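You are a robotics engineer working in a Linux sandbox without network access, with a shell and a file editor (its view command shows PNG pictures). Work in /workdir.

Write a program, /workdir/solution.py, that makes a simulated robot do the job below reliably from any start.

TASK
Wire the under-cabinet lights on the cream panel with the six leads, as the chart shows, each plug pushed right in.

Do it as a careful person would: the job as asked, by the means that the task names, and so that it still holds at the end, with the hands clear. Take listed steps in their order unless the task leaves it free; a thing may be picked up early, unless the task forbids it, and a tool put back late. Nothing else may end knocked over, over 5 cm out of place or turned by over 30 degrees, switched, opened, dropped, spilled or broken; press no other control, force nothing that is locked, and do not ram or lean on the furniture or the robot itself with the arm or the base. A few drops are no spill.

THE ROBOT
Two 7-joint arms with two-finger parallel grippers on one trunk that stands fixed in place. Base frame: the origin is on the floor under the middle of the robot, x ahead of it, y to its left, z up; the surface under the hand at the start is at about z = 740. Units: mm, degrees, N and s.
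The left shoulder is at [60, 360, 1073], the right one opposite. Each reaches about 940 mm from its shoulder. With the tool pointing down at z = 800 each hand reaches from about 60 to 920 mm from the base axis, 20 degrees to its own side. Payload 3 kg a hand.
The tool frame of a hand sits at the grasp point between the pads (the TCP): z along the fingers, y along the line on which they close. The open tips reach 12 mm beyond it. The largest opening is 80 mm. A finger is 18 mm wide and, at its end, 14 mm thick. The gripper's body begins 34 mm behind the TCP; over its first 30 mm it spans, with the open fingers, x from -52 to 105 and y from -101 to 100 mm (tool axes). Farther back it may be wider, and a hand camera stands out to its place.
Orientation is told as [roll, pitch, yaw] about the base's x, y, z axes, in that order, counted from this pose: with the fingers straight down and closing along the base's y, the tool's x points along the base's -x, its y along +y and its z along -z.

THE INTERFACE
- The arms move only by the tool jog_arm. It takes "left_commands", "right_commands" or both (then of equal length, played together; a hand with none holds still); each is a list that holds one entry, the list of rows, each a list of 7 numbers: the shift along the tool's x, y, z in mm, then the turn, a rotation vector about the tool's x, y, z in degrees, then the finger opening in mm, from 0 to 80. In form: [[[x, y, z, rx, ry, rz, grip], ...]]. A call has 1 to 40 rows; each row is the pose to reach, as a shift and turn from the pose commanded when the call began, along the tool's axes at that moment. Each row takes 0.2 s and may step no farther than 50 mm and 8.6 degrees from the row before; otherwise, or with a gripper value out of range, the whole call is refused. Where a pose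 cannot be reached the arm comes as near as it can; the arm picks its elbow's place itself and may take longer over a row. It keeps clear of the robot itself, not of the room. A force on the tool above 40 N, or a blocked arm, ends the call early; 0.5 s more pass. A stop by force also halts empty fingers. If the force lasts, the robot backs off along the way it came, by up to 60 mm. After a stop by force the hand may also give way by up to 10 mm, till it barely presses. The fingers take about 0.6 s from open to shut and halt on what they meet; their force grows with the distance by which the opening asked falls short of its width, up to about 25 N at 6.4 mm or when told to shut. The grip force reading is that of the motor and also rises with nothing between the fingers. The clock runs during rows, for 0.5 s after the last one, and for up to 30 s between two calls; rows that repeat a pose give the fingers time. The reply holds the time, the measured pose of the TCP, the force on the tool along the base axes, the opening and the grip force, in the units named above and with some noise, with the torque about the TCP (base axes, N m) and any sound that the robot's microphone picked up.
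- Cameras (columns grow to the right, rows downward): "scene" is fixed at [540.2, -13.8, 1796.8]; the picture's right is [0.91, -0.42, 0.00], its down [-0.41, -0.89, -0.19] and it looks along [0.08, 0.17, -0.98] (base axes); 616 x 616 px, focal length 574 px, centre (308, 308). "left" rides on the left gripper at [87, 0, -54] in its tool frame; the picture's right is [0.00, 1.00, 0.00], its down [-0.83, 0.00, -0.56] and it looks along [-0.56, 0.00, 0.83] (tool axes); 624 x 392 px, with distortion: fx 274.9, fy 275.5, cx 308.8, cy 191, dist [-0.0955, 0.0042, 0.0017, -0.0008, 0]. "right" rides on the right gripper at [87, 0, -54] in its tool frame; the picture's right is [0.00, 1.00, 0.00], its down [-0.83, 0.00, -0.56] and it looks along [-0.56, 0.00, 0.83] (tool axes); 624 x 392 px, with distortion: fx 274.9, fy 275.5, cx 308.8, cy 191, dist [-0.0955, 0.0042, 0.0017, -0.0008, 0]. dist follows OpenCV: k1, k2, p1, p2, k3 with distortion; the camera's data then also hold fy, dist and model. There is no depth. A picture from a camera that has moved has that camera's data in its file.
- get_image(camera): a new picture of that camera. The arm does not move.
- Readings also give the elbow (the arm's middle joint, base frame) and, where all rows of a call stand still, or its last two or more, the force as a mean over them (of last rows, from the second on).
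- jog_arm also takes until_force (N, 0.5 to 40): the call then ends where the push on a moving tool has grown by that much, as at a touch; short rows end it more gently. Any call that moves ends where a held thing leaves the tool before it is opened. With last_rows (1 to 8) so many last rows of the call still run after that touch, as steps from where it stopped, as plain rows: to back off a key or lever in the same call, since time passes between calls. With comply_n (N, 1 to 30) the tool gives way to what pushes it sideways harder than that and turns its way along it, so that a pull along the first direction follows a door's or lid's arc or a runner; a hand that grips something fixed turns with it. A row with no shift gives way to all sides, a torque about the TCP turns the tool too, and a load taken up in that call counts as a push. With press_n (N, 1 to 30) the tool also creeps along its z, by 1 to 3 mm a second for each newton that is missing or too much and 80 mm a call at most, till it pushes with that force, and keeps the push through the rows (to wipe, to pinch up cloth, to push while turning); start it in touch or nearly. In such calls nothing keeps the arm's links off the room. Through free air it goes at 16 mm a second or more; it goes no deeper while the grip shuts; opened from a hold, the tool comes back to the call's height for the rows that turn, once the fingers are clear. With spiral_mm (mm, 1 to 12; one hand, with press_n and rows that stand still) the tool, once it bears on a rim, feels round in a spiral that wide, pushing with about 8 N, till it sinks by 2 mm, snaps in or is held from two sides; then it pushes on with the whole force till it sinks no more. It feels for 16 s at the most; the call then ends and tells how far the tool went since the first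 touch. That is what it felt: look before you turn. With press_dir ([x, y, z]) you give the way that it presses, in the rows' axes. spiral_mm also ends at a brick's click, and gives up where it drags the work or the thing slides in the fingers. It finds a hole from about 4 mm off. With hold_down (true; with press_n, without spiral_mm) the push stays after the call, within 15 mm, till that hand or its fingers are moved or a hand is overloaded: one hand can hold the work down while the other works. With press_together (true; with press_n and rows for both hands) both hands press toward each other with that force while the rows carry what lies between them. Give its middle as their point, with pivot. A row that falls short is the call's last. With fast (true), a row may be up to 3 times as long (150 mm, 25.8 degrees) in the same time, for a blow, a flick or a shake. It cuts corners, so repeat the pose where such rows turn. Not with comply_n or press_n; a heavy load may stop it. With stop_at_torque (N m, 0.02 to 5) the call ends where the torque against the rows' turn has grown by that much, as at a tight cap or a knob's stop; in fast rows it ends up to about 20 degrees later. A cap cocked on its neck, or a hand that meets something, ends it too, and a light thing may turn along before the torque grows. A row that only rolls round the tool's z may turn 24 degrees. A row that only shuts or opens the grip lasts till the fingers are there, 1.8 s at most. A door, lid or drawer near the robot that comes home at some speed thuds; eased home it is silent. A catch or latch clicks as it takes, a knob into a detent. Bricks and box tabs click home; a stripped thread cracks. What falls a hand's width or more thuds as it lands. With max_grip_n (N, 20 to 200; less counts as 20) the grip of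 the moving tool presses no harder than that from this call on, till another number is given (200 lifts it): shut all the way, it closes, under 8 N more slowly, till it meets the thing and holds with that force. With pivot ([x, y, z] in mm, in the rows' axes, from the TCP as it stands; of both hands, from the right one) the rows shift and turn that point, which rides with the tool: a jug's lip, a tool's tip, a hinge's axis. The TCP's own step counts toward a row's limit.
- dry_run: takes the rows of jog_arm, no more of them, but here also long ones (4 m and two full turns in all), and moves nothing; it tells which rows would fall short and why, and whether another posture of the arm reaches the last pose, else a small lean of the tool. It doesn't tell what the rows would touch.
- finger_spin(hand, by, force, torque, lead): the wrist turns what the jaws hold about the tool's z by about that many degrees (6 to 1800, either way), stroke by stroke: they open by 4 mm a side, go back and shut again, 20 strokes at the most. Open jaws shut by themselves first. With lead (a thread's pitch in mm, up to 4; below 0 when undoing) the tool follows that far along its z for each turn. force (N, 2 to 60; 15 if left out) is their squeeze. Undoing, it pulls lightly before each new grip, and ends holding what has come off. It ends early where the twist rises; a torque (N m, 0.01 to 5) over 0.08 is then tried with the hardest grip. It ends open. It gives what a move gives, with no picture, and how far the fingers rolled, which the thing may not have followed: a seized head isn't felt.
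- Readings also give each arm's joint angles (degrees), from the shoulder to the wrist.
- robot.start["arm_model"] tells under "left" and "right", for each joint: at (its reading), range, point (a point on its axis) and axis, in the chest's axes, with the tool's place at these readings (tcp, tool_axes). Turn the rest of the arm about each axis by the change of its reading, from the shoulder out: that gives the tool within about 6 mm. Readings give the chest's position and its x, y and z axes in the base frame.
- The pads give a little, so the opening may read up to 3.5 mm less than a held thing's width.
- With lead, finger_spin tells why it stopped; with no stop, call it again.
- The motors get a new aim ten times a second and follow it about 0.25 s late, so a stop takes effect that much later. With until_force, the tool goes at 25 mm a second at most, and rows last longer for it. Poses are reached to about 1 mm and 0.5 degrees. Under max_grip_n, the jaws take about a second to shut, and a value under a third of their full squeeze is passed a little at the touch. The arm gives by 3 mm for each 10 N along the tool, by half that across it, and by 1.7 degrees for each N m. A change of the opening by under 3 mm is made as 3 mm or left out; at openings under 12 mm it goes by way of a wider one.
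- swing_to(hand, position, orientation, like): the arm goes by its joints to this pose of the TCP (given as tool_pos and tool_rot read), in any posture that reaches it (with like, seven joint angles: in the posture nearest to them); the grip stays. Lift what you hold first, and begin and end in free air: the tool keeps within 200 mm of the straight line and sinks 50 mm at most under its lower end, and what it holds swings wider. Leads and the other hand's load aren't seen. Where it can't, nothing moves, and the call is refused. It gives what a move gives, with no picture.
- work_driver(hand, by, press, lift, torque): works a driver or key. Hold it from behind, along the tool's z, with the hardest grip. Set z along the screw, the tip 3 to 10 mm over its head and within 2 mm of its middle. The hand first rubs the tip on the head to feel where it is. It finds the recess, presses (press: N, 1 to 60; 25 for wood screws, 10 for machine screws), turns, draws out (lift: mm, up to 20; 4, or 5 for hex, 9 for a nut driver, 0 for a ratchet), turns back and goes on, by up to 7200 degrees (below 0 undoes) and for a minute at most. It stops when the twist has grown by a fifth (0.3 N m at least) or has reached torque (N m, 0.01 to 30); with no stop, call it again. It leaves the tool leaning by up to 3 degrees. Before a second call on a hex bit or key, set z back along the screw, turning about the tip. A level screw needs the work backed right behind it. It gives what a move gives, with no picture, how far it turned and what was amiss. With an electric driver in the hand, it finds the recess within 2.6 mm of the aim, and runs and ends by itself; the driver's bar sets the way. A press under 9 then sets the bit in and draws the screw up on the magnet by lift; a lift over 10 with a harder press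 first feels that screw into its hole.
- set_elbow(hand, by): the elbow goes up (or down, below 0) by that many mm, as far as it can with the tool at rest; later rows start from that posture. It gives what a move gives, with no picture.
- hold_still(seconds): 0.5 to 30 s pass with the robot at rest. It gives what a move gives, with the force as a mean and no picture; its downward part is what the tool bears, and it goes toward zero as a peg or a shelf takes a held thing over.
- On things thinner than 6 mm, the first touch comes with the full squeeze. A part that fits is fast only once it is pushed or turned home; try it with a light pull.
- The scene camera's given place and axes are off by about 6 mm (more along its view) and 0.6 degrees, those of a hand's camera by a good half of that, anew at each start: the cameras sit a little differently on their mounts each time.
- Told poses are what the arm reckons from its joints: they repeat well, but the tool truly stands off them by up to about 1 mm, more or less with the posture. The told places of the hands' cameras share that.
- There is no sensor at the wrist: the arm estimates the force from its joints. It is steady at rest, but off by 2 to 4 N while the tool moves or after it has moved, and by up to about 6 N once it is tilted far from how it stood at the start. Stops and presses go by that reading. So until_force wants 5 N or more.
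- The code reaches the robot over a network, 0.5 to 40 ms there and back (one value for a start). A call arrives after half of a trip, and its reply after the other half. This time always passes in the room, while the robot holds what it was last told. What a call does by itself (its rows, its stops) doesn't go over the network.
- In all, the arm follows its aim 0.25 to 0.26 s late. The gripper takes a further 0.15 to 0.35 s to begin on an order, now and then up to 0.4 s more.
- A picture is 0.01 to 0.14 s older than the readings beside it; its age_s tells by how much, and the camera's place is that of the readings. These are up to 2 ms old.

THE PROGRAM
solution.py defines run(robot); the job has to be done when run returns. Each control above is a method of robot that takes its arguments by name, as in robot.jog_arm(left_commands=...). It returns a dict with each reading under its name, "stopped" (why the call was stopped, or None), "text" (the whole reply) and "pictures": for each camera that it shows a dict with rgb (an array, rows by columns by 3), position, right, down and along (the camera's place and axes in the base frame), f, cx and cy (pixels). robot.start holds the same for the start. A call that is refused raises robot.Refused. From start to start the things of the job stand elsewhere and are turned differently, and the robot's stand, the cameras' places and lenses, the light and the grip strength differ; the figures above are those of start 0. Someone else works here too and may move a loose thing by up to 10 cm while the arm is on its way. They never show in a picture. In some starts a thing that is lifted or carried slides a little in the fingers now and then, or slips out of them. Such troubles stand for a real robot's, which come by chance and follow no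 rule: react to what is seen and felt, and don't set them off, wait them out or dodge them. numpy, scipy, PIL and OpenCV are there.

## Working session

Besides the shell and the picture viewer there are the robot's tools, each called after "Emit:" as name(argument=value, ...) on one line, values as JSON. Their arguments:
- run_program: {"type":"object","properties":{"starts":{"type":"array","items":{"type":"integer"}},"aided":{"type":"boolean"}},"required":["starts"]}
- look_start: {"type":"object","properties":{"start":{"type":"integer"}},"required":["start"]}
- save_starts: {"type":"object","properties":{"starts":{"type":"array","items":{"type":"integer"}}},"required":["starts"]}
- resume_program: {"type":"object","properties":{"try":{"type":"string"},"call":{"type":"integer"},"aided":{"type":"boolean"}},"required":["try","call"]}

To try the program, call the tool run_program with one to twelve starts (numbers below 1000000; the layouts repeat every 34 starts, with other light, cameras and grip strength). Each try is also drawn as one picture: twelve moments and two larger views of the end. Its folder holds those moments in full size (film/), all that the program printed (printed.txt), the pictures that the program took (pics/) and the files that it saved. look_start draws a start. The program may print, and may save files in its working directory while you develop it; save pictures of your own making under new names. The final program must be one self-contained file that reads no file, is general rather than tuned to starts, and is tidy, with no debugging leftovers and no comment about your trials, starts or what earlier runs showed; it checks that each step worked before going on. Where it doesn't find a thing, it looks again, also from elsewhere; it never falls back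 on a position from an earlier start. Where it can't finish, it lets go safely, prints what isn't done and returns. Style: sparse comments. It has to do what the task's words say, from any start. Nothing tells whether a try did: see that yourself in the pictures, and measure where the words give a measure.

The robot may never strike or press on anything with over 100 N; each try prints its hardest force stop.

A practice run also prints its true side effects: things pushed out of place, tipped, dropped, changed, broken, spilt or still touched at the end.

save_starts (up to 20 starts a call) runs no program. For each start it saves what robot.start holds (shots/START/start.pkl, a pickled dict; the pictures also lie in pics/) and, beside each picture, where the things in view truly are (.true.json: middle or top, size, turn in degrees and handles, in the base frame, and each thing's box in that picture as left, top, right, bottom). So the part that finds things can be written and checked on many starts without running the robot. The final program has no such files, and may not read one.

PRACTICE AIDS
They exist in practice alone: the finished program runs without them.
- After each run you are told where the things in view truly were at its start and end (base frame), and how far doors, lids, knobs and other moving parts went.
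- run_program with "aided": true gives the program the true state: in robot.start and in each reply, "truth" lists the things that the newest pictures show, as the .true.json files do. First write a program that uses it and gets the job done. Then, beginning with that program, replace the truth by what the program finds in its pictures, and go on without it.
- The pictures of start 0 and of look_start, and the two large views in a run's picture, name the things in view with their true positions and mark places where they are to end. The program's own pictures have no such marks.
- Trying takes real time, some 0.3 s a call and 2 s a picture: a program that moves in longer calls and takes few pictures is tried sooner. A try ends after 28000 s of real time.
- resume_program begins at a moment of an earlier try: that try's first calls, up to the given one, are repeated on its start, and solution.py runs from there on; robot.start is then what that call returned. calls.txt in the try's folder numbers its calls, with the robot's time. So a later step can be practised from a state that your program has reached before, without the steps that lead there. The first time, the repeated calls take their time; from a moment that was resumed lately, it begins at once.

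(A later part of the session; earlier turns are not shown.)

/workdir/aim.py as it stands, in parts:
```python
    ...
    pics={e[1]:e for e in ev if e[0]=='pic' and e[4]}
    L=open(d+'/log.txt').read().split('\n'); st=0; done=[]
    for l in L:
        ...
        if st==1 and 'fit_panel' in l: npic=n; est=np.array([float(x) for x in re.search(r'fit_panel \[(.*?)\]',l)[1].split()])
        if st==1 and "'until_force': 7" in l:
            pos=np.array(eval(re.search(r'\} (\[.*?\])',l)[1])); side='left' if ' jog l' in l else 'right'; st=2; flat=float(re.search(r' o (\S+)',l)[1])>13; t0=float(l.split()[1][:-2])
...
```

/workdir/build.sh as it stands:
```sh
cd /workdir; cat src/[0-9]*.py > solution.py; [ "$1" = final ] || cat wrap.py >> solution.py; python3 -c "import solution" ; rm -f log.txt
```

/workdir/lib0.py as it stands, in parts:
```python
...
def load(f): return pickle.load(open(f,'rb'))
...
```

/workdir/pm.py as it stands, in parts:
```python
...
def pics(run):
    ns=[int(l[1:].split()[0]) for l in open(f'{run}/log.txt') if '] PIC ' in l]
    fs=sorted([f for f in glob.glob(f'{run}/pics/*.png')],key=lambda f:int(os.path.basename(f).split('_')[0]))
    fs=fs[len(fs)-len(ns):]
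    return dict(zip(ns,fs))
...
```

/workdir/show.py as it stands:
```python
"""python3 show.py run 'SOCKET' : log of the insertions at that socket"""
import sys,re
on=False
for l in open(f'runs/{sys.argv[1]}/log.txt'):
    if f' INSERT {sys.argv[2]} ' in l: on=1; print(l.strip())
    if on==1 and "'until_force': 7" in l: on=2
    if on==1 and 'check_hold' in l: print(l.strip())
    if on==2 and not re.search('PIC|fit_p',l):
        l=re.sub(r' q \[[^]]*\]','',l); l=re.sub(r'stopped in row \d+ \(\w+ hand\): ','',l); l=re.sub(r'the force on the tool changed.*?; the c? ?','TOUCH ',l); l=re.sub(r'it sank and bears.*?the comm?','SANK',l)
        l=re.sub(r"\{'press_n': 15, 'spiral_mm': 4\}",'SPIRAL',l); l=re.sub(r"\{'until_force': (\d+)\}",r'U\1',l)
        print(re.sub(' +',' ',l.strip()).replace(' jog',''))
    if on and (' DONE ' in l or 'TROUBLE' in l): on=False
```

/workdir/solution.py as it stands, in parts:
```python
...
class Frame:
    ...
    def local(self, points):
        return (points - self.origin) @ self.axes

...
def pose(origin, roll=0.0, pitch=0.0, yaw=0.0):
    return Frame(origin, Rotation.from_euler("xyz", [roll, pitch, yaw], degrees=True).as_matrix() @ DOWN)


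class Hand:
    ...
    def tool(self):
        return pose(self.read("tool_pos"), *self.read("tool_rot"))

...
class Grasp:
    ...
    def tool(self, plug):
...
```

```bash
cd /workdir && python3 show.py 031_start29 "SPLITTER B"; python3 show.py 031_start24 "SENSOR"
```

```text
[85 139s] INSERT SPLITTER B lean 90 2.2
[86 139s] check_hold [-2.8 -0.  12.8] ang 41.4 -> [-0.2 -0.5 -0. ] (0.1)
[93 151s] l 14 U7 [817.7, 64.7, 806.0] [-0.4, -41.9, -90.3] F [-3.4, -0.9, -0.2] o 11.5 TOUCH
[94 168s] l 5 SPIRAL [815.5, 69.7, 801.6] [0.3, -42.5, -89.7] F [0.6, -2.2, 6.8] o 11.5 [-2.1, 5.0, -3.8]
[95 170s] l 3 [815.6, 68.9, 802.3] [0.1, -40.2, -90.2] F [0.8, -2.2, 5.6] o 11.5
[96 171s] l 4 [815.6, 69.1, 802.2] [0.1, -40.5, -90.2] F [-2.0, -1.8, 12.3] o 11.5
[97 172s] l 4 [815.8, 69.4, 800.7] [0.1, -40.5, -90.2] F [-4.3, -1.9, 18.0] o 11.5
[98 174s] l 4 [816.0, 69.4, 800.6] [0.1, -40.7, -90.2] F [-6.2, -1.6, 23.2] o 11.5
[99 175s] l 3 [816.1, 69.5, 800.4] [0.2, -40.7, -90.2] F [-6.2, -1.5, 27.8] o 11.5
[100 176s] l 3 [816.2, 69.3, 800.2] [0.1, -40.7, -90.2] F [-8.8, 0.7, 30.0] o 11.5
[101 177s] l 2 [815.7, 69.4, 795.8] [0.1, -40.6, -90.3] F [-9.3, -0.2, 25.7] o 11.5
[102 178s] l 3 [815.9, 69.4, 795.8] [0.1, -40.5, -90.4] F [-11.6, 0.3, 29.5] o 11.5
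[103 179s] l 2 [815.9, 69.4, 795.8] [0.3, -40.5, -90.5] F [-9.2, -0.3, 30.7] o 11.5
[104 180s] l 2 [815.7, 69.2, 793.1] [0.0, -40.4, -90.2] F [-10.9, 0.4, 29.1] o 11.5
[105 181s] l 2 [815.7, 69.2, 793.0] [0.2, -40.4, -90.3] F [-7.2, -1.9, 30.3] o 11.5
[106 182s] l 2 [815.8, 69.2, 793.0] [0.2, -40.5, -90.3] F [-8.3, -1.7, 32.2] o 11.5
[107 184s] l 7 [816.0, 68.8, 793.1] [0.2, -38.5, -90.4] F [-2.0, 1.2, 13.8] o 11.5
[108 185s] l 4 [816.1, 68.8, 793.0] [0.2, -38.6, -90.3] F [-5.7, 1.9, 20.5] o 11.5
[109 186s] l 4 [816.1, 68.8, 793.0] [0.2, -38.6, -90.4] F [-8.6, 2.3, 26.0] o 11.5
[110 188s] l 3 [816.2, 68.8, 793.0] [0.2, -38.6, -90.4] F [-10.6, 2.6, 29.4] o 11.5
[111 189s] l 2 [816.2, 68.8, 793.0] [0.2, -38.6, -90.4] F [-11.5, 2.8, 31.3] o 11.5
[112 191s] l 8 [815.9, 69.6, 792.9] [0.1, -41.9, -90.2] F [2.7, -10.3, 13.5] o 11.5
[113 192s] l 4 [815.9, 69.7, 792.9] [0.1, -42.0, -90.3] F [1.0, -11.2, 20.6] o 11.5
[114 193s] l 3 [815.9, 69.7, 792.8] [0.0, -42.1, -90.3] F [-2.6, -9.0, 24.9] o 11.5
[115 194s] l 3 [816.0, 69.8, 792.8] [0.1, -42.2, -90.3] F [-4.5, -8.7, 28.5] o 11.5
[116 195s] l 2 [816.0, 69.8, 792.8] [0.1, -42.2, -90.3] F [-6.5, -8.4, 32.2] o 11.5
[117 198s] l 9 [816.0, 67.8, 793.1] [0.0, -35.6, -90.1] F [-3.0, 4.3, 13.9] o 11.5
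[118 199s] l 4 [816.1, 67.7, 793.0] [0.0, -35.6, -90.2] F [-6.4, 5.4, 21.5] o 11.5
[119 200s] l 3 [816.2, 67.7, 793.0] [0.0, -35.7, -90.2] F [-9.3, 6.0, 26.8] o 11.5
[120 201s] l 3 [816.2, 67.6, 793.0] [0.0, -35.7, -90.2] F [-10.0, 6.3, 28.7] o 11.5
[121 202s] l 2 [816.3, 67.6, 793.0] [0.0, -35.7, -90.2] F [-10.9, 6.4, 30.4] o 11.5
[122 203s] l 2 [816.4, 67.6, 793.0] [0.0, -35.7, -90.2] F [-13.1, 6.7, 33.9] o 11.5
[123 206s] l 10 [815.8, 70.6, 792.8] [0.3, -42.5, -90.5] F [6.9, -16.7, 11.8] o 11.5
[124 207s] l 4 [815.8, 70.7, 792.8] [0.3, -42.6, -90.5] F [3.6, -15.0, 17.7] o 11.5
[125 208s] l 3 [815.8, 70.7, 792.8] [0.3, -42.6, -90.5] F [1.7, -14.7, 21.5] o 11.5
[126 210s] l 3 [815.8, 70.8, 792.8] [0.4, -42.7, -90.6] F [-0.1, -14.3, 25.1] o 11.5
[127 211s] l 3 [815.8, 70.9, 792.8] [0.4, -42.8, -90.6] F [-1.8, -14.0, 28.8] o 11.5
[128 212s] l 2 [815.8, 70.9, 792.8] [0.4, -42.8, -90.6] F [-2.6, -13.9, 30.8] o 11.5
[129 213s] l 2 [815.8, 71.0, 792.8] [0.4, -42.9, -90.6] F [-4.4, -13.5, 34.4] o 11.5
[130 213s] l 1 [815.8, 71.0, 792.8] [0.3, -42.7, -90.5] F [2.3, -4.2, 5.7] o 11.5
[130 213s] push_home False off [-0.7 5.3 -6.1] (0.3)
[131 214s] l 2 [815.8, 71.0, 792.9] [0.3, -42.7, -90.5] F [3.7, -4.7, 2.4] o 11.5
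[132 216s] l 14 U7 [814.6, 70.8, 792.9] [0.3, -42.7, -90.5] F [2.1, -4.1, -0.4] o 11.5 TOUCH
[133 217s] l 2 [814.3, 71.9, 793.1] [0.4, -42.7, -90.5] F [2.0, -2.0, 2.7] o 22.3
[134 219s] l 9 [813.6, 56.4, 824.3] [-0.2, -41.2, -90.1] F [0.5, -1.5, -0.6] o 22.3
[135 221s] l 3 [813.6, 56.4, 824.3] [-0.2, -41.2, -90.1] F [0.7, -1.4, -0.8] o 9.0
[136 222s] l 9 U8 [814.4, 56.9, 822.5] [-0.2, -41.2, -90.1] F [0.9, -1.0, 0.4] o 8.7 TOUCH
[137 224s] l 4 [814.1, 56.6, 822.2] [0.1, -41.3, -90.3] F [1.2, -1.1, 6.6] o 9.0
[138 225s] l 4 [814.4, 55.7, 820.2] [0.1, -41.4, -90.3] F [-0.2, -2.4, 11.0] o 9.0 snap
[139 226s] l 4 [814.2, 54.7, 819.4] [0.1, -41.6, -90.3] F [-2.0, -4.3, 15.9] o 9.0
[140 228s] l 4 [815.3, 53.7, 818.4] [0.5, -41.7, -90.6] F [-0.6, -6.2, 20.1] o 8.4
[141 230s] l 4 [815.5, 53.5, 818.3] [0.5, -41.7, -90.6] F [-2.7, -5.8, 25.1] o 8.4
[142 231s] l 3 [815.6, 53.5, 818.2] [0.5, -41.8, -90.6] F [-5.5, -5.1, 30.4] o 8.4
[142 231s] HEIGHT [ 1. -1.5 -1.1] [-5.5 -5.1 30.4] 8.4 snap
[143 233s] l 8 [814.8, 55.0, 820.4] [0.1, -41.7, -90.5] F [0.9, -1.1, -0.4] o 7.8 the held thing left the tool; the commanded pose is now the
[144 234s] l 2 [814.7, 54.8, 820.3] [0.0, -41.7, -90.5] F [0.9, -0.9, -0.5] o 22.0
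[144 234s] press True (0.1)
[145 235s] l 3 [815.1, 77.9, 846.4] [0.0, -41.7, -90.5] F [0.5, -1.2, -0.3] o 22.0
[146 236s] l 3 [815.0, 77.9, 948.4] [0.0, -41.6, -90.4] F [0.5, -0.1, -1.0] o 22.0
[146 236s] DONE SPLITTER B lean/side/z [ 5.9 1.9 -5.8] real 409
[530 850s] INSERT SENSOR lean 105 0.3
[531 850s] check_hold [-3. -0. 13.] ang 40.8 -> [-0.1 -0.5  0. ] (0.1)
[538 861s] l 17 U7 [745.5, 411.9, 810.3] [-0.2, -40.9, -74.7] F [2.2, 0.6, 3.4] o 11.2 TOUCH
[539 878s] l 5 SPIRAL [747.1, 415.3, 803.8] [0.0, -41.4, -76.2] F [1.8, 10.8, 10.8] o 11.5 [1.6, 3.0, -5.9]
[540 880s] l 3 [746.9, 414.2, 803.7] [-0.2, -40.5, -74.7] F [2.0, 9.9, 11.9] o 11.2
[541 881s] l 4 [747.0, 414.0, 803.6] [-0.2, -40.6, -74.8] F [-0.3, 9.3, 20.4] o 11.2
[542 882s] l 3 [747.3, 413.9, 800.7] [-0.1, -40.6, -74.9] F [0.5, 8.4, 19.1] o 11.2 snap
[543 883s] l 1 [747.2, 413.7, 800.5] [0.0, -40.5, -74.7] F [3.9, 10.3, 11.2] o 11.2
[543 883s] push_home True off [1.8 1.9 0.5] (0.1)
[544 884s] l 2 [745.5, 406.2, 796.3] [-0.6, -40.6, -74.8] F [1.0, 1.3, 2.4] o 22.4
[545 886s] l 7 [748.6, 394.1, 821.9] [-0.4, -41.1, -75.0] F [1.4, 1.0, 1.8] o 22.4
[546 888s] l 3 [748.6, 394.2, 821.9] [-0.4, -41.1, -75.0] F [1.4, 1.1, 1.8] o 8.7
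[547 890s] l 8 U8 [750.6, 398.2, 819.6] [-0.3, -41.2, -74.7] F [3.4, -1.4, 5.2] o 8.7 TOUCH
[548 891s] l 4 [750.5, 397.9, 818.8] [-0.1, -41.2, -74.8] F [3.0, -2.1, 10.0] o 8.7
[549 892s] l 4 [751.1, 396.8, 817.4] [0.2, -41.3, -75.1] F [4.7, -3.5, 16.3] o 8.7
[550 894s] l 4 [752.0, 396.8, 815.7] [0.5, -41.3, -75.2] F [4.9, -5.1, 21.1] o 9.0
[551 895s] l 3 [752.5, 396.6, 814.8] [0.6, -41.3, -75.3] F [4.1, -4.5, 23.8] o 9.0
[552 896s] l 3 [752.5, 396.4, 814.5] [0.8, -41.3, -75.5] F [5.2, -5.6, 28.8] o 9.2
[553 897s] l 2 [752.6, 396.3, 814.4] [0.9, -41.3, -75.5] F [4.1, -5.8, 31.4] o 9.0
[553 897s] HEIGHT [ 2.2 -5.5 -5.8] [ 4.1 -5.8 31.4] 9.0 snap
[554 899s] l 7 [752.5, 397.1, 817.2] [0.6, -41.1, -75.3] F [0.4, -0.2, 1.6] o 9.0
[555 900s] l 2 [752.4, 397.2, 817.2] [0.8, -41.6, -75.5] F [1.3, 0.6, 2.2] o 21.8
[555 900s] press False (0.1)
[556 901s] l 3 [746.2, 419.1, 843.9] [0.8, -41.6, -75.5] F [2.8, 0.4, 2.0] o 21.8
[557 902s] l 3 [746.1, 418.9, 949.3] [0.8, -41.4, -75.2] F [2.1, 1.5, 1.3] o 21.8
[557 902s] DONE SENSOR lean/side/z [ 2.6 -2.3 0.4] real 1944
```

```bash
cd /workdir && cat > st.py <<'E'
"""python3 st.py prefix... : one line per insertion that needed more than one push"""
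import sys,re,glob,collections
import numpy as np
num=lambda s:[float(x) for x in re.findall(r'-?\d+\.?\d*',s)]
cnt=collections.Counter(); allv='-a' in sys.argv
for pre in [a for a in sys.argv[1:] if a[0]!='-']:
  for d in sorted(glob.glob(f'runs/{pre}*')):
    cur=None
    for l in open(d+'/log.txt'):
        m=re.search(r'INSERT (.*) lean (-?\d+)',l)
        if m: cur=dict(s=m[1],lean=int(m[2]),rows=[],ph=None,h=[])
        if cur is None: continue
        if ' jog ' in l:
            b=re.findall(r'\[([^\]]*)\]',l)
            cur['rows'].append((l,np.array(num(b[1])),np.array(num(b[2])),np.array(num(b[3]))))
        if 'push_home' in l: cur['ph']=(len(cur['rows']),'True' in l,np.array(num(l.split('off')[1])[:3]))
        if 'HEIGHT' in l: cur['h'].append(num(l.split('HEIGHT')[1])[2])
        if ' DONE ' in l or 'TROUBLE' in l:
            if cur['ph']:
                n,ok,off=cur['ph']; R=cur['rows'][:n]; seat=R[-1][1]-off
                i=[k for k,r in enumerate(R) if "'until_force': 7" in r[0]][0]
                sp='spiral' in R[i+1][0]; j=i+sp
                e=np.array([np.cos(np.radians(cur['lean'])),np.sin(np.radians(cur['lean'])),0]); M=np.array([e,[-e[1],e[0],0],[0,0,1]])
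                t=lambda r:float(re.search(r' (\d+)s\]',r[0])[1])
                pushes=1+sum(1 for a,b in zip(R[j+1:-1],R[j+2:-1]) if b[3][2]<a[3][2]-9 and 'snap' not in b[0])
                o=re.search(r' o (\S+)',R[i][0])[1]
                cnt[(pushes,ok)]+=1
                if pushes>1 or not ok or allv or min(cur['h']+[0])<-3:
                    print(d[5:].replace('start',''),cur['s'].replace('SPLITTER ','S').replace('DIMMER ','D').replace(' PUCK',''),cur['lean'],'o',o,'touch z %.1f'%(R[i][1]-seat)[2],'sp %ds'%(t(R[j])-t(R[i])),np.round(M@(R[j][1]-seat),1),'F',np.round(M@R[j][3]).astype(int),'n',pushes,ok,np.round(M@off,1),cur['h'],'TROUBLE' if 'TROUBLE' in l else '')
            cur=None
print(sorted(cnt.items()))
E
python3 st.py 025_ 031_
```

```text
025_1 SIN 135 o 11.1 touch z 8.6 sp 17s [ 6.2 -2.8  2.6] F [ 0 13  8] n 3 False [ 7.2 -4.5 -7. ] [] 
025_15 SC 90 o 11.3 touch z 7.4 sp 12s [ 1.8 -2.5  4.6] F [-2  1  2] n 2 True [-0.7 -3.4  0.8] [] 
025_15 BRASS 270 o 11.3 touch z 12.1 sp 16s [2.6 1.5 6. ] F [2 1 1] n 5 False [ 7.8  3.5 -4.6] [] TROUBLE
025_15 BLACK 270 o 11.3 touch z 7.9 sp 17s [3.  0.7 2.7] F [ 1 -2  9] n 2 False [-0.1  0.7 -7.1] [] 
025_15 SA 90 o 11.3 touch z 7.0 sp 17s [4.  2.1 3.8] F [ -1 -10   6] n 4 True [0.7 2.4 0.2] [] 
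025_20 BRASS 270 o 10.8 touch z 8.2 sp 17s [5.2 1.5 3.9] F [-5 -1  9] n 1 False [ 8.6  3.6 -7.9] [] TROUBLE
025_20 DOUT 90 o 14.7 touch z 5.2 sp 5s [-0.5  1.2  4.7] F [ 0 -1  2] n 4 True [ 3.8 -1.  -1.8] [] 
025_5 DOUT 150 o 15.0 touch z 5.7 sp 8s [-1.6  1.2  4.3] F [ 3 -4  0] n 2 True [-0.1  0.3 -1.4] [] 
031_15 DOUT 165 o 15.1 touch z 6.0 sp 17s [-0.7 -2.   1.3] F [8 7 9] n 5 False [-8.6 -4.5 -4.5] [-3.7] 
031_24 SB 90 o 11.2 touch z 6.0 sp 17s [2.7 2.2 3.1] F [-8 -6  8] n 5 False [ 7.5  1.9 -3.9] [-7.6] 
031_24 BRASS 270 o 11.2 touch z 6.3 sp 17s [2.6 1.9 1.8] F [ -4 -11  10] n 3 False [ 1.4  4.  -9.7] [-1.4] 
031_24 SENSOR 105 o 11.2 touch z 10.3 sp 17s [ 2.9 -2.5  3.8] F [10 -5 11] n 1 True [ 1.4 -2.2  0.5] [-5.8] 
031_25 BRASS 270 o 11.2 touch z 4.2 sp 0s [-0.   0.1  4.2] F [-2 -2  1] n 5 False [5.1 0.9 3.8] [] TROUBLE
031_25 BRASS 270 o 11.2 touch z 5.3 sp 17s [3.9 3.4 4.9] F [-6 -1  7] n 5 False [11.7  3.4  4.1] [] TROUBLE
031_25 DOUT 165 o 15.2 touch z 8.5 sp 6s [-4.3 -0.2  2.9] F [1 1 2] n 2 True [-6.8 -0.1 -0.5] [-1.7] 
031_27 DIN 180 o 11.0 touch z 7.8 sp 17s [ 6.2 -0.6  3.8] F [ 0 -3  9] n 4 True [2.4 0.2 0.3] [-0.9] 
031_29 SB 90 o 11.5 touch z 7.1 sp 17s [4.  1.  2.7] F [-2 -1  7] n 5 False [ 5.3  0.7 -6.1] [-1.1] 
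031_31 BLACK 270 o 10.8 touch z 5.2 sp 5s [-0.2  1.1 -4. ] F [-1  4  0] n 1 True [-1.6  1.  -2.9] [-3.1] 
[((1, False), 1), ((1, True), 276), ((2, False), 1), ((2, True), 3), ((3, False), 2), ((4, True), 3), ((5, False), 6)]
```

```bash
cd /workdir && python3 st.py -a 031_ > /tmp/all.txt; grep -c "sp 0s" /tmp/all.txt; grep -c "sp 1[67]s" /tmp/all.txt; grep "031_2[04-6] " /tmp/all.txt | cut -c5- | sed 's/  */ /g; s/touch //'
```

```text
9
14
20 SC 90 o 10.8 z 8.4 sp 5s [-1.9 -0.2 -0.9] F [0 0 2] n 1 True [-2.4 -0.3 -0.6] [-0.7] 
20 SB 90 o 11.2 z 8.5 sp 10s [-1.8 -0.6 -0.4] F [0 0 1] n 1 True [-2.3 -0.4 -0.2] [-0.6] 
20 BRASS 270 o 10.8 z 10.3 sp 15s [-0.2 -1. 4.2] F [-2 -3 4] n 1 True [ 0.2 0.1 -1.1] [-1.5] 
20 BLACK 270 o 10.8 z 8.6 sp 12s [-2.8 -0.7 3.6] F [-1 -4 2] n 1 True [-3. -0.8 -0.6] [-2.0] 
20 SA 90 o 10.8 z 8.4 sp 10s [-1.4 -1.1 -0.6] F [1 0 3] n 1 True [-1.9 -0.7 -0.4] [-0.7] 
20 BAR 90 o 11.2 z 7.8 sp 6s [-2.1 0.8 -1.1] F [0 2 3] n 1 True [-2.8 0.2 -0.9] [-0.8] 
20 SIN 180 o 10.8 z 9.3 sp 5s [-2.3 0.4 4.2] F [0 2 1] n 1 True [-3.1 0.6 -0.1] [-1.1] 
20 DOUT 165 o 15.0 z 7.4 sp 10s [-1.6 0.2 2.3] F [1 0 2] n 1 True [-2.4 0.1 -0.5] [-1.1] 
20 DRIVER OUT 120 o 11.2 z 8.2 sp 17s [ 0.5 -0.2 3.4] F [ 0 -3 7] n 1 True [-0.3 0.2 -0.2] [-0.9] 
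20 DIN 180 o 11.2 z 6.9 sp 7s [-1.9 -0.8 5.5] F [ 2 -1 1] n 1 True [-1.7 -0.4 0. ] [-0.8] 
20 SENSOR 105 o 11.2 z 13.2 sp 7s [-2.8 0. -1.2] F [0 0 3] n 1 True [-3.2 -0.2 -1. ] [-1.6] 
20 DSENSE 180 o 10.8 z 13.4 sp 5s [-2. -1.1 4.3] F [1 0 0] n 1 True [-2.4 -0.5 -0.7] [-1.6] 
24 SC 90 o 11.2 z 7.2 sp 8s [2.7 1.7 5.3] F [ 2 -2 3] n 1 True [0.8 0.2 0.9] [-0.4] 
24 SB 90 o 11.2 z 6.0 sp 17s [2.7 2.2 3.1] F [-8 -6 8] n 5 False [ 7.5 1.9 -3.9] [-7.6] 
24 BRASS 270 o 11.2 z 6.3 sp 17s [2.6 1.9 1.8] F [ -4 -11 10] n 3 False [ 1.4 4. -9.7] [-1.4] 
24 BLACK 270 o 11.2 z 8.9 sp 6s [-0.5 -0.3 -0.5] F [0 3 0] n 1 True [-1.6 -0.6 0. ] [-1.5] 
24 SA 90 o 11.2 z 5.6 sp 10s [-2. 1.8 -0.4] F [ 0 -2 2] n 1 True [-1.5 1.3 -0.1] [-0.7] 
24 BAR 90 o 11.2 z 5.0 sp 0s [-0.4 -0.6 5. ] F [ 0 -2 2] n 1 True [-0.2 -0.7 -0.9] [-1.2] 
24 SIN 180 o 11.2 z 7.3 sp 11s [-0.3 1. 3.7] F [-2 -1 2] n 1 True [-0.9 0.1 -0.1] [-1.0] 
24 DOUT 165 o 15.1 z 6.1 sp 17s [0.3 0.2 2.2] F [-4 -2 7] n 1 True [ 0.6 -0.2 -1.1] [-1.5] 
24 DRIVER OUT 120 o 11.2 z 5.9 sp 9s [-0. -0.7 0.9] F [-1 -4 2] n 1 True [-0.3 -0.6 1.1] [-0.7] 
24 DIN 180 o 11.2 z 7.3 sp 10s [0.6 3.1 3.1] F [-3 -3 0] n 1 True [-0. 2.4 -0.9] [-1.8] 
24 SENSOR 105 o 11.2 z 10.3 sp 17s [ 2.9 -2.5 3.8] F [10 -5 11] n 1 True [ 1.4 -2.2 0.5] [-5.8] 
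24 DSENSE 180 o 11.2 z 5.3 sp 17s [0.5 2.6 2.6] F [-5 -4 8] n 1 True [ 0.3 2.9 -1.9] [-0.9] 
25 SC 90 o 11.2 z 8.5 sp 6s [-1.2 -1.2 -0.6] F [-1 0 2] n 1 True [-1.7 -1.3 -0.3] [0.2] 
25 SB 90 o 11.2 z 8.3 sp 8s [-0.7 -1.5 3.7] F [0 0 2] n 1 True [-0.8 -1.1 -0.1] [0.0] 
25 BRASS 270 o 11.2 z 4.2 sp 0s [-0. 0.1 4.2] F [-2 -2 1] n 5 False [5.1 0.9 3.8] [] TROUBLE
25 BRASS 270 o 11.2 z 5.3 sp 17s [3.9 3.4 4.9] F [-6 -1 7] n 5 False [11.7 3.4 4.1] [] TROUBLE
25 BRASS 270 o 11.2 z 6.7 sp 6s [-1. 1.4 -2.7] F [-3 -4 1] n 1 True [-2.3 1.1 -2.1] [-1.5] 
25 BLACK 270 o 11.0 z 8.2 sp 8s [-4. 0.7 3.4] F [-3 -2 -1] n 1 True [-4.2 1. -0.5] [-2.3] 
25 SA 90 o 11.2 z 7.8 sp 10s [-2. -0.3 -1.5] F [-1 0 3] n 1 True [-2.8 -0.7 -1.1] [-0.7] 
25 BAR 90 o 11.0 z 8.6 sp 7s [-1.8 -2.9 5.8] F [1 1 1] n 1 True [-2.1 -2.3 -0.5] [-0.9] 
25 SIN 135 o 11.0 z 7.6 sp 6s [-2.1 0.1 -1.3] F [1 1 3] n 1 True [-2.9 0.6 -0.6] [-1.1] 
25 DOUT 165 o 15.2 z 8.5 sp 6s [-4.3 -0.2 2.9] F [1 1 2] n 2 True [-6.8 -0.1 -0.5] [-1.7] 
25 DRIVER OUT 120 o 11.2 z 8.0 sp 11s [-0.1 -0.6 3.2] F [-1 1 2] n 1 True [-1.4 -0.5 -0.4] [-0.9] 
25 DIN 180 o 11.2 z 9.1 sp 8s [-0.8 -0.2 4.3] F [-1 -1 4] n 1 True [-1.4 -0.3 1.2] [-1.4] 
25 SENSOR 105 o 11.2 z 12.4 sp 4s [-1.3 -0.7 2.9] F [0 1 2] n 1 True [-1.4 -0.8 -1.2] [-1.1] 
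25 DSENSE 180 o 11.0 z 14.0 sp 4s [-1.2 -0.6 0.3] F [-2 -1 3] n 1 True [-1.8 -0.6 0.2] [-1.6] 
26 SC 90 o 11.1 z 6.3 sp 18s [ 2.7 -1.8 2.3] F [6 6 8] n 1 True [ 1.6 -2.2 -2.9] [-1.3] 
26 SB 90 o 11.3 z 8.2 sp 11s [-0.2 2. 3. ] F [ 0 -3 2] n 1 True [-0.9 0.7 -1.1] [-1.3] 
26 BRASS 270 o 11.3 z 7.6 sp 5s [-2.2 1.2 -1.8] F [-2 1 1] n 1 True [-3.1 1. -1.4] [-1.4] 
26 BLACK 270 o 11.1 z 7.5 sp 7s [-3.1 0.4 2.3] F [-2 2 0] n 1 True [-2.6 1.1 -1.6] [-1.2] 
26 SA 90 o 11.3 z 8.1 sp 4s [-0.2 -1. 2.9] F [ 0 -1 2] n 1 True [-0.8 -1.4 -0.9] [-1.3] 
26 BAR 90 o 11.1 z 8.1 sp 6s [-1.6 -1.1 -1.4] F [ 1 -2 2] n 1 True [-1.9 -1.5 -0.9] [-1.6] 
26 SIN 180 o 11.1 z 7.9 sp 12s [0.8 3.6 2.9] F [-2 2 0] n 1 True [-0.7 3. -0.9] [-1.3] 
26 DOUT 165 o 15.1 z 6.6 sp 17s [-3. -0.2 3. ] F [-9 0 5] n 1 True [-2.6 -0.7 -1.1] [-1.0] 
26 DRIVER OUT 120 o 11.3 z 7.7 sp 4s [-0.4 -0.2 -0.5] F [-1 -2 2] n 1 True [-1.1 -0.4 -0.2] [-1.2] 
26 DIN 180 o 11.1 z 5.1 sp 8s [-1.3 1. 3.1] F [-2 1 1] n 1 True [-1.3 0.4 -1.5] [-1.4] 
26 SENSOR 105 o 11.3 z 5.4 sp 9s [ 0.3 -1.8 2. ] F [-2 -3 1] n 1 True [-0.2 -1.7 -0.3] [-0.7] 
26 DSENSE 180 o 11.1 z 13.9 sp 5s [-2.5 -0.8 1.6] F [-2 2 -4] n 1 True [-2.8 -0.5 -0.3] [-1.3] 
```

```bash
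cd /workdir && cat aim.py; sh build.sh final; python3 aim.py 031_ | tail -40
```

```text
"""true aim error at first touch (lean, side), and what followed"""
import pickle,glob,re,sys,numpy as np,collections
from solution import SOCKETS,COLOUR,heading
rows=[]
for d in sorted(sum([glob.glob(f'runs/{p}*') for p in sys.argv[1:]],[])):
    try: ev=pickle.load(open(d+'/ev.pkl','rb'))
    except Exception: continue
    pics={e[1]:e for e in ev if e[0]=='pic' and e[4]}
    L=open(d+'/log.txt').read().split('\n'); st=0; done=[]
    for l in L:
        if not l.startswith('['): continue
        n=int(l[1:].split()[0])
        if ' INSERT ' in l: m=re.search(r'INSERT (.*) lean (\d+)',l); name,lean=m[1],float(m[2]); st=1; spiral=None; pushes=0
        if st==1 and 'check_hold' in l: ang=float(re.search(r'ang (\S+)',l)[1])
        if st==1 and 'fit_panel' in l: npic=n; est=np.array([float(x) for x in re.search(r'fit_panel \[(.*?)\]',l)[1].split()])
        if st==1 and "'until_force': 7" in l:
            pos=np.array(eval(re.search(r'\} (\[.*?\])',l)[1])); side='left' if ' jog l' in l else 'right'; st=2; flat=float(re.search(r' o (\S+)',l)[1])>13; t0=float(l.split()[1][:-2])
        elif st==2 and 'spiral' in l: spiral=np.array(eval(l[l.rindex('['):])); dur=float(l.split()[1][:-2])-t0
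        elif st==2 and '   jog' in l: pushes+=1
        if st==2 and 'push_home' in l:
            ok='True' in l; st=0
            e=pics.get(npic)
            if not e: continue
            tool=np.array(e[3][side+'_tool_pos']); plugs=np.array([t['centre'] for t in e[4] if 'plug' in t['name']]); tilts=[t['tilt'] for t in e[4] if 'plug' in t['name']]
            k=np.linalg.norm(plugs-tool,axis=1).argmin()
            if np.linalg.norm(plugs[k]-tool)<25:
                seated=[(p[:2]-SOCKETS[s]) for s in done for p in plugs if abs(p[2]-790)<3 and np.linalg.norm(p[:2]-SOCKETS[s]-est[:2])<8]
                if seated:
                    org=np.mean(seated,0); err=np.r_[plugs[k][:2]+pos[:2]-tool[:2]-org-SOCKETS[name],0]
                    pe=np.r_[est[:2]-org,0]; u,v=heading(lean),heading(lean+90)
                    rows.append((name,side,lean,flat,err@u,err@v,pe@u,pe@v,tilts[k],None if spiral is None else (spiral@u,spiral@v,-spiral[2],dur),pushes,ok,ang,d))
            if ok: done.append(name)
pickle.dump(rows,open('aim.pkl','wb'))
g=collections.defaultdict(list)
for r in rows: g[(r[0],round(r[2]/45)*45)].append(r)
for k,v in g.items():
    a=np.array([r[4:9] for r in v]); print(str(k).ljust(22),len(v),'err',a[:,:2].mean(0).round(1),a[:,:2].std(0).round(1),'panel',a[:,2:4].mean(0).round(1),a[:,2:4].std(0).round(1),'tilt',a[:,4].mean().round(1),'pushes',np.mean([r[10] for r in v]).round(1))
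for col in ('white','red','grey'):
    print(col)
    for lo,hi in ((-9,-1.5),(-1.5,-.75),(-.75,0),(0,.75),(.75,1.5),(1.5,9)):
        v=[r for r in rows if COLOUR[r[0]]==col and lo<=r[4]<hi and not (r[3] and col=='white')]
        if v: print('  ',lo,hi,len(v),'pushes',np.mean([r[10] for r in v]).round(1),'long',sum(r[10]>9 for r in v),'fail',sum(not r[11] for r in v),'drift',np.mean([r[9][0] if r[9] else 0 for r in v]).round(1),'dur',np.mean([r[9][3] if r[9] else 0 for r in v]).round(1))
('BRASS PUCK', 270)    12 err [ 2.2 -0.6] [2.  0.8] panel [1.2 0.4] [1.  1.2] tilt 1.7 pushes 8.5
('SPLITTER A', 90)     11 err [1.8 0.3] [0.9 0.6] panel [-0.1  0.2] [0.9 0.7] tilt 1.3 pushes 4.5
('BAR', 90)            12 err [ 2.3 -0.2] [1.5 1.1] panel [0.1 0.4] [1.  0.8] tilt 1.8 pushes 3.2
('SPLITTER IN', 180)   10 err [ 0.9 -0.1] [1.3 0.6] panel [ 0.4 -0. ] [0.6 1. ] tilt 0.8 pushes 5.4
('DIMMER OUT', 180)    10 err [0.2 0. ] [2.9 0.5] panel [0.7 0. ] [0.8 0.9] tilt 4.2 pushes 8.5
('DRIVER OUT', 135)    12 err [ 1.1 -0.9] [1.1 0.8] panel [0.3 0.9] [0.8 0.8] tilt 1.1 pushes 3.8
('DIMMER IN', 180)     12 err [ 0.3 -0.2] [0.9 0.4] panel [0.6 0. ] [0.6 0.8] tilt 1.2 pushes 5.8
('SENSOR', 90)         12 err [ 1.4 -0.3] [1.1 0.9] panel [0.1 0.5] [1.4 1. ] tilt 1.2 pushes 4.3
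('DIMMER SENSE', 180)  12 err [ 1.  -0.1] [1.4 0.7] panel [ 0.5 -0.1] [0.9 0.9] tilt 1.8 pushes 5.0
('SPLITTER IN', 135)   2 err [2.5 0.2] [0.6 0.2] panel [1.8 0.2] [0.1 0.3] tilt 1.0 pushes 3.5
('DIMMER OUT', 90)     1 err [-1.5  0.6] [0. 0.] panel [0.8 0.7] [0. 0.] tilt 7.0 pushes 6.0
('DIMMER OUT', 135)    1 err [-0.1 -0.6] [0. 0.] panel [0.4 1.1] [0. 0.] tilt 3.0 pushes 5.0
white
   -9 -1.5 1 pushes 5.0 long 0 fail 0 drift 1.8 dur 3.0
   -0.75 0 1 pushes 6.0 long 0 fail 0 drift 0.0 dur 0.0
   0 0.75 5 pushes 4.4 long 0 fail 0 drift 0.2 dur 5.4
   0.75 1.5 5 pushes 6.0 long 0 fail 0 drift -0.4 dur 10.8
   1.5 9 23 pushes 5.6 long 2 fail 2 drift -1.8 dur 7.3
red
   -9 -1.5 2 pushes 17.5 long 1 fail 1 drift 0.8 dur 17.5
   -1.5 -0.75 4 pushes 5.5 long 0 fail 0 drift -0.3 dur 7.0
   -0.75 0 10 pushes 6.1 long 1 fail 0 drift 0.8 dur 8.5
   0 0.75 12 pushes 4.9 long 0 fail 0 drift -0.3 dur 8.6
   0.75 1.5 8 pushes 4.0 long 0 fail 0 drift -0.2 dur 10.1
   1.5 9 12 pushes 5.3 long 1 fail 0 drift -0.7 dur 8.3
grey
   -1.5 -0.75 2 pushes 5.5 long 0 fail 0 drift 1.4 dur 14.0
   -0.75 0 2 pushes 5.0 long 0 fail 0 drift 0.6 dur 5.0
   0 0.75 6 pushes 4.5 long 0 fail 0 drift 0.7 dur 7.5
   0.75 1.5 5 pushes 4.8 long 0 fail 0 drift -0.3 dur 3.8
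   1.5 9 9 pushes 4.4 long 0 fail 0 drift -2.1 dur 5.1
```

```bash
cd /workdir && python3 - <<'E'
import pickle,numpy as np
R=pickle.load(open('aim.pkl','rb'))
for r in R:
    if r[10]>8 or not r[11] or r[0]=='BRASS PUCK' or r[0]=='DIMMER OUT':
        print(r[-1][5:],r[0],r[2],'flat' if r[3] else '','err %.1f %.1f panel %.1f %.1f tilt %s'%r[4:9],None if r[9] is None else np.round(r[9],1),r[10],r[11],r[12])
E
python3 show.py 031_start25 "BRASS PUCK" | head -50
```

```text
031_start15 BRASS PUCK 270.0  err 2.2 0.8 panel 0.7 1.9 tilt 1 [-1.3 -0.1  9.3  6. ] 2 True 45.1
031_start15 DIMMER OUT 165.0 flat err -2.4 0.4 panel 1.0 1.2 tilt 11 [ 0.5 -1.5  4.8 17. ] 29 False 40.9
031_start20 BRASS PUCK 270.0  err 1.0 0.5 panel 1.0 0.3 tilt 3 [-1.4 -1.3  5.7 15. ] 6 True 45.3
031_start20 DIMMER OUT 165.0 flat err 0.5 -0.1 panel 1.5 -0.7 tilt 1 [ 0.7  0.2  4.7 10. ] 5 True 41.4
031_start24 DIMMER OUT 165.0 flat err -0.6 -0.4 panel -0.4 0.9 tilt 3 [ 2.2  0.5  3.5 17. ] 4 True 50.1
031_start25 BRASS PUCK 270.0  err 5.3 -0.4 panel 1.8 1.2 tilt 4 None 39 False 45.0
031_start25 BRASS PUCK 270.0  err 6.1 -0.7 panel 2.3 1.1 tilt 6 [ 3.5  2.9  0.3 17. ] 26 False 44.8
031_start25 BRASS PUCK 270.0  err 2.6 -1.2 panel 2.1 0.7 tilt 1 [-1.9  1.1  9.2  6. ] 2 True 45.1
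031_start25 DIMMER OUT 165.0 flat err 7.6 -0.3 panel 2.2 -0.8 tilt 5 [-3.5 -0.1  5.8  6. ] 14 True 50.4
031_start26 BRASS PUCK 270.0  err 2.7 -1.1 panel 1.6 1.2 tilt 0 [-2.3  0.6  9.3  5. ] 2 True 45.1
031_start26 DIMMER OUT 165.0 flat err 0.1 0.7 panel 1.2 0.7 tilt 1 [-1.2 -0.   3.6 17. ] 5 True 41.3
031_start27 BRASS PUCK 270.0  err -2.0 0.2 panel -0.6 -0.1 tilt 1 [ 1.8 -0.8  7.3  3. ] 5 True 45.0
031_start27 DIMMER OUT 165.0 flat err -0.4 -0.0 panel -0.6 0.3 tilt 2 [ 0.1  1.4  1.8 10. ] 4 True 50.4
031_start27 DIMMER IN 180.0  err -0.4 -0.4 panel -0.2 0.4 tilt 1 [ 6.5 -0.8  3.7 17. ] 18 True 50.1
031_start28 BRASS PUCK 270.0  err 2.5 -1.2 panel 2.6 0.7 tilt 1 [-2.1  0.9  9.3  6. ] 2 True 44.8
031_start28 DIMMER OUT 90.0  err -1.5 0.6 panel 0.8 0.7 tilt 7 [ 0.5 -3.5  3.7 11. ] 6 True 38.0
031_start29 DIMMER OUT 165.0 flat err 0.9 -1.2 panel 0.8 -0.7 tilt 4 [-2.3  2.1  4.5 11. ] 8 True 49.9
031_start30 BRASS PUCK 270.0  err 2.3 -1.8 panel 1.2 -1.3 tilt 0 [-3.   0.2  5.1 10. ] 5 True 45.0
031_start30 DIMMER OUT 165.0 flat err -4.4 0.7 panel 0.1 1.2 tilt 10 [ 1.1 -0.3  4.2 18. ] 6 True 45.6
031_start31 BRASS PUCK 270.0  err 1.8 -0.9 panel 1.9 -1.6 tilt 1 [ 1.1 -1.1  5.2  8. ] 5 True 44.9
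031_start31 DIMMER OUT 165.0 flat err -0.3 0.3 panel 0.1 -1.2 tilt 3 [ 0.5  1.6  2.1 10. ] 6 True 49.8
031_start32 BRASS PUCK 270.0  err 2.5 0.0 panel -0.3 1.8 tilt 1 [-2.5 -1.5  9.   8. ] 2 True 45.0
031_start32 DIMMER OUT 150.0  err -0.1 -0.6 panel 0.4 1.1 tilt 3 None 5 True 40.9
031_start33 BRASS PUCK 270.0  err 0.0 -1.4 panel 0.3 -1.4 tilt 1 None 6 True 45.1
031_start33 DIMMER OUT 165.0 flat err 0.8 0.1 panel 1.1 -0.7 tilt 2 [ 1.4 -0.6  3.3 17. ] 4 True 49.9
[134 210s] INSERT BRASS PUCK lean 270 4.4
[135 210s] check_hold [-2.5  0.  13.6] ang 45.0 -> [ 1.4 -0.8  0. ] (0.1)
[143 224s] r 14 U7 [813.9, -19.4, 806.6] [0.1, -45.0, 89.6] F [-1.6, 1.9, 0.6] o 11.2 TOUCH
[144 225s] r 2 [814.0, -19.4, 806.6] [0.1, -45.0, 89.5] F [-1.8, 1.9, 0.4] o 11.2
[145 226s] r 4 [814.1, -19.5, 806.6] [0.2, -45.1, 89.6] F [-4.7, 1.5, 7.7] o 11.2
[146 228s] r 4 [814.2, -19.6, 806.6] [0.2, -45.3, 89.6] F [-7.9, 0.7, 14.7] o 11.2
[147 229s] r 4 [814.3, -19.6, 806.6] [0.2, -45.4, 89.6] F [-10.8, -0.2, 21.7] o 11.2
[148 230s] r 3 [814.4, -19.6, 806.5] [0.3, -45.5, 89.6] F [-12.3, -0.5, 25.0] o 11.2
[149 231s] r 3 [814.6, -19.6, 806.6] [0.3, -45.5, 89.7] F [-14.1, -0.5, 28.1] o 11.2
[150 232s] r 2 [814.6, -19.6, 806.6] [0.0, -45.7, 89.8] F [-12.3, 0.6, 29.5] o 11.2
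[151 233s] r 2 [814.7, -19.6, 806.6] [0.0, -45.7, 89.8] F [-13.8, 0.3, 32.9] o 11.2
[152 236s] r 9 [815.5, -16.8, 806.8] [-0.2, -42.1, 89.9] F [-1.7, 0.8, 5.1] o 11.2
[153 237s] r 4 [815.6, -16.7, 806.8] [-0.1, -42.1, 89.8] F [-6.4, -1.1, 13.2] o 11.2
[154 238s] r 4 [815.7, -16.7, 806.8] [0.0, -42.2, 89.8] F [-9.8, -2.1, 20.2] o 11.2
[155 239s] r 3 [815.7, -16.6, 806.8] [-0.2, -42.1, 89.9] F [-12.9, -2.4, 25.3] o 11.2
[156 240s] r 3 [815.8, -16.5, 806.8] [-0.2, -42.1, 89.9] F [-14.2, -3.0, 29.0] o 11.2
[157 241s] r 2 [815.9, -16.5, 806.8] [-0.2, -42.2, 89.9] F [-15.2, -3.0, 30.7] o 11.2
[158 242s] r 2 [816.0, -16.4, 806.8] [-0.2, -42.2, 89.9] F [-16.1, -3.2, 32.2] o 11.2
[159 245s] r 10 [814.3, -21.3, 806.3] [-0.3, -46.0, 90.1] F [-2.1, 7.1, 5.4] o 11.2
[160 246s] r 4 [814.3, -21.5, 806.3] [-0.3, -46.2, 90.1] F [-5.3, 6.6, 12.1] o 11.2
[161 248s] r 4 [814.4, -21.6, 806.3] [-0.2, -46.4, 90.1] F [-8.7, 6.0, 18.9] o 11.2
[162 249s] r 4 [814.5, -21.7, 806.2] [-0.2, -46.6, 90.2] F [-11.1, 5.6, 24.0] o 11.2
[163 250s] r 3 [814.6, -21.8, 806.2] [-0.2, -46.6, 90.2] F [-12.7, 5.2, 27.6] o 11.2
[164 251s] r 2 [814.7, -21.7, 806.2] [-0.2, -46.6, 90.1] F [-13.5, 3.6, 29.3] o 11.2
[165 252s] r 2 [815.0, -22.0, 806.5] [-0.2, -46.6, 90.2] F [-14.4, 3.5, 31.0] o 11.2
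[166 253s] r 2 [815.1, -22.0, 806.5] [-0.1, -46.7, 90.2] F [-15.0, 3.2, 32.7] o 11.2
[167 256s] r 11 [815.9, -13.3, 806.5] [-0.2, -39.4, 90.0] F [-1.9, 1.2, 5.3] o 11.2
[168 257s] r 4 [815.8, -13.3, 806.5] [-0.4, -39.5, 90.1] F [-3.2, 1.2, 11.4] o 11.2
[169 258s] r 4 [815.8, -13.3, 806.5] [-0.4, -39.6, 90.1] F [-6.4, 0.7, 18.3] o 11.2
[170 260s] r 4 [815.9, -13.3, 806.5] [-0.3, -39.6, 90.1] F [-8.7, 0.3, 23.7] o 11.2
[171 261s] r 3 [816.0, -13.3, 806.5] [-0.3, -39.7, 90.0] F [-11.3, -0.4, 29.2] o 11.2
[172 262s] r 2 [816.1, -13.2, 806.5] [-0.3, -39.7, 90.0] F [-12.2, -0.6, 30.9] o 11.2
[173 263s] r 2 [816.2, -13.2, 806.5] [-0.2, -39.7, 90.0] F [-13.2, -0.8, 32.6] o 11.2
[174 266s] r 12 [814.2, -23.5, 806.5] [-0.4, -46.6, 90.2] F [-2.1, 8.5, 5.4] o 11.2
[175 267s] r 4 [814.2, -23.7, 806.4] [-0.4, -46.8, 90.3] F [-4.2, 8.8, 12.1] o 11.2
[176 268s] r 4 [814.3, -23.8, 806.4] [-0.4, -46.9, 90.3] F [-7.6, 6.8, 19.2] o 11.2
[177 270s] r 4 [814.5, -24.0, 806.3] [-0.1, -47.3, 89.9] F [-10.7, 5.3, 24.6] o 11.2
[178 271s] r 3 [814.7, -24.5, 806.2] [-0.1, -47.4, 89.9] F [-12.3, 5.2, 27.7] o 11.2
[179 272s] r 2 [814.9, -24.6, 806.1] [-0.1, -47.5, 89.9] F [-13.0, 5.1, 29.4] o 11.2
[180 273s] r 2 [815.1, -24.7, 806.1] [-0.1, -47.6, 89.9] F [-13.8, 4.7, 30.9] o 11.2
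[181 274s] r 2 [815.1, -24.7, 806.1] [-0.1, -47.6, 90.0] F [-14.5, 4.8, 32.6] o 11.2
[182 274s] r 1 [814.7, -24.5, 806.2] [-0.1, -47.6, 90.0] F [-3.6, 3.5, 0.1] o 11.2
[182 274s] push_home False off [ 0.9 -5.1 3.8] (0.3)
[183 275s] r 2 [815.0, -24.6, 808.1] [-0.1, -47.6, 90.0] F [-2.3, 2.2, -1.5] o 11.2
[184 279s] r 14 U7 [815.1, -24.7, 827.8] [-0.1, -47.6, 90.0] F [-3.0, 1.8, -1.1] o 11.2
[184 279s] TROUBLE the plug did not go in
[202 307s] INSERT BRASS PUCK lean 270 5.1
[203 307s] check_hold [-2.2  0.  13.8] ang 44.8 -> [ 1.  -1.1  0. ] (0.1)
[211 323s] r 14 U7 [814.7, -21.2, 808.0] [0.0, -44.7, 89.7] F [-2.9, 2.5, -1.0] o 11.2 TOUCH
[212 340s] r 5 SPIRAL [817.7, -24.7, 807.6] [-0.3, -45.3, 91.1] F [-0.9, 6.3, 7.0] o 11.2 [2.9, -3.5, -0.3]Exception ignored on flushing sys.stdout:
BrokenPipeError: [Errno 32] Broken pipe
```

```bash
cd /workdir && cat > hold.py <<'E'
"""true plug-in-tool position at check_hold and at the last sighting"""
import pickle,glob,re,sys,numpy as np
from solution import pose,Frame
np.set_printoptions(suppress=True,precision=1)
out=[]
for d in sorted(sum([glob.glob(f'runs/{p}*') for p in sys.argv[1:]],[])):
    ev=pickle.load(open(d+'/ev.pkl','rb')); pics={e[1]:e for e in ev if e[0]=='pic' and e[4]}
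    holds={e[1]:e for e in ev if e[0]=='hold'}; st=0
    for l in open(d+'/log.txt'):
        if not l.startswith('['): continue
        n=int(l[1:].split()[0])
        if ' INSERT ' in l: name=re.search(r'INSERT (.*) lean (\d+)',l)[1]; st=1
        if st==1 and 'check_hold' in l: n0=n; corr=np.array([float(x) for x in re.search(r'-> \[(.*?)\]',l)[1].split()]); st=2
        if st==2 and 'fit_panel' in l:
            st=0; H=Frame(*holds[n0][3]); res=[]
            for k in (n0,n):
                e=pics.get(k)
                if not e: break
                s=e[2]; tool=pose(e[3][s+'_tool_pos'],*e[3][s+'_tool_rot'])
                P=[t for t in e[4] if 'plug' in t['name']]
                t=min(P,key=lambda t:np.linalg.norm(np.array(t['centre'])-tool.origin))
                if np.linalg.norm(np.array(t['centre'])-tool.origin)>28: break
                p=tool.local(np.array(t['centre']))-H.origin; nose=H.axes[:,0]; tw=np.cross([0,1,0],nose)
                res.append((p@nose,p@tw,p[1],t['tilt']))
            if len(res)==2: out.append((d[5:],name,abs(H.axes[1,2])>0.7,corr,np.array(res)))
pickle.dump(out,open('hold.pkl','wb'))
for o in out:
    r=o[4]
    if abs(r[1,:2]-r[0,:2]).max()>1.8 or r[1,3]>4: print(o[0],o[1],'flat' if o[2] else '','est %.1f'%o[3][0],r[0],r[1])
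A=np.array([[o[3][0],*o[4].ravel()] for o in out]); print(len(A),A.mean(0),A.std(0))
E
python3 hold.py 025_ 031_
```

```text
025_start1 SPLITTER B  est 1.0 [ 1.9  0.7 -0.6 90. ] [ 2.1 -1.3 -1.1  1. ]
025_start16 DIMMER OUT flat est -1.2 [-0.7 -1.  -0.5 81. ] [-1.  -1.2 -0.1  7. ]
025_start17 DIMMER OUT flat est -0.0 [ 1.7 -1.8 -0.1 80. ] [ 0.8 -1.8  0.5  7. ]
025_start18 DIMMER OUT flat est -1.0 [ 0.4 -3.1  0.7 88. ] [ 0.2 -3.1 -0.4 13. ]
025_start20 DIMMER OUT flat est -4.5 [-4.4 -5.3 -0.6 89. ] [-4.2 -5.5  0.5 16. ]
025_start20 DIMMER SENSE  est 0.9 [ 4.1  0.4 -0.5 89. ] [ 6.5  0.5 -0.7  2. ]
025_start21 DIMMER OUT flat est -4.5 [-4.4 -3.5 -0.2 90. ] [-4.6 -4.2  0.1 15. ]
025_start5 DIMMER OUT flat est -1.0 [ 0.2 -0.4  0.4 80. ] [ 0.1 -1.   0.1  7. ]
031_start15 DIMMER OUT flat est -2.7 [-2.3 -3.4 -0.2 85. ] [-1.9 -3.   0.  11. ]
031_start25 BRASS PUCK  est 1.0 [-0.2  1.7 -0.2 95. ] [0.1 1.2 0.5 6. ]
031_start25 DIMMER OUT flat est 1.2 [ 2.4  5.7 -0.3 85. ] [1.7 5.3 0.6 5. ]
031_start28 DIMMER OUT  est -0.6 [ 0.1 -2.  -0.3 79. ] [ 0.2 -2.  -0.   7. ]
031_start29 DIMMER SENSE  est -0.2 [ 2.7  0.2 -0.8 90. ] [ 3.9  1.3 -0.   5. ]
031_start30 SPLITTER A  est -0.7 [ 0.6  0.1  1.1 90. ] [0.8 1.5 0.1 5. ]
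031_start30 BAR  est 0.2 [ 0.8 -0.7  1.  90. ] [2.8 1.8 0.5 2. ]
031_start30 DIMMER OUT flat est -3.8 [-3.  -4.8  1.1 89. ] [-1.6 -4.4  1.  10. ]
031_start30 DRIVER OUT  est -0.9 [ 1.2 -0.3 -0.6 90. ] [1.6 1.5 0.5 4. ]
031_start30 SENSOR  est -1.0 [ 3.9 -0.6  0.7 90. ] [4.1 2.3 0.  4. ]
244 [ 0.1  1.5  0.  -0.1 89.3  1.6  0.   0.   1.8] [1.  1.6 1.1 0.5 2.9 1.6 1.1 0.5 2.1]
```

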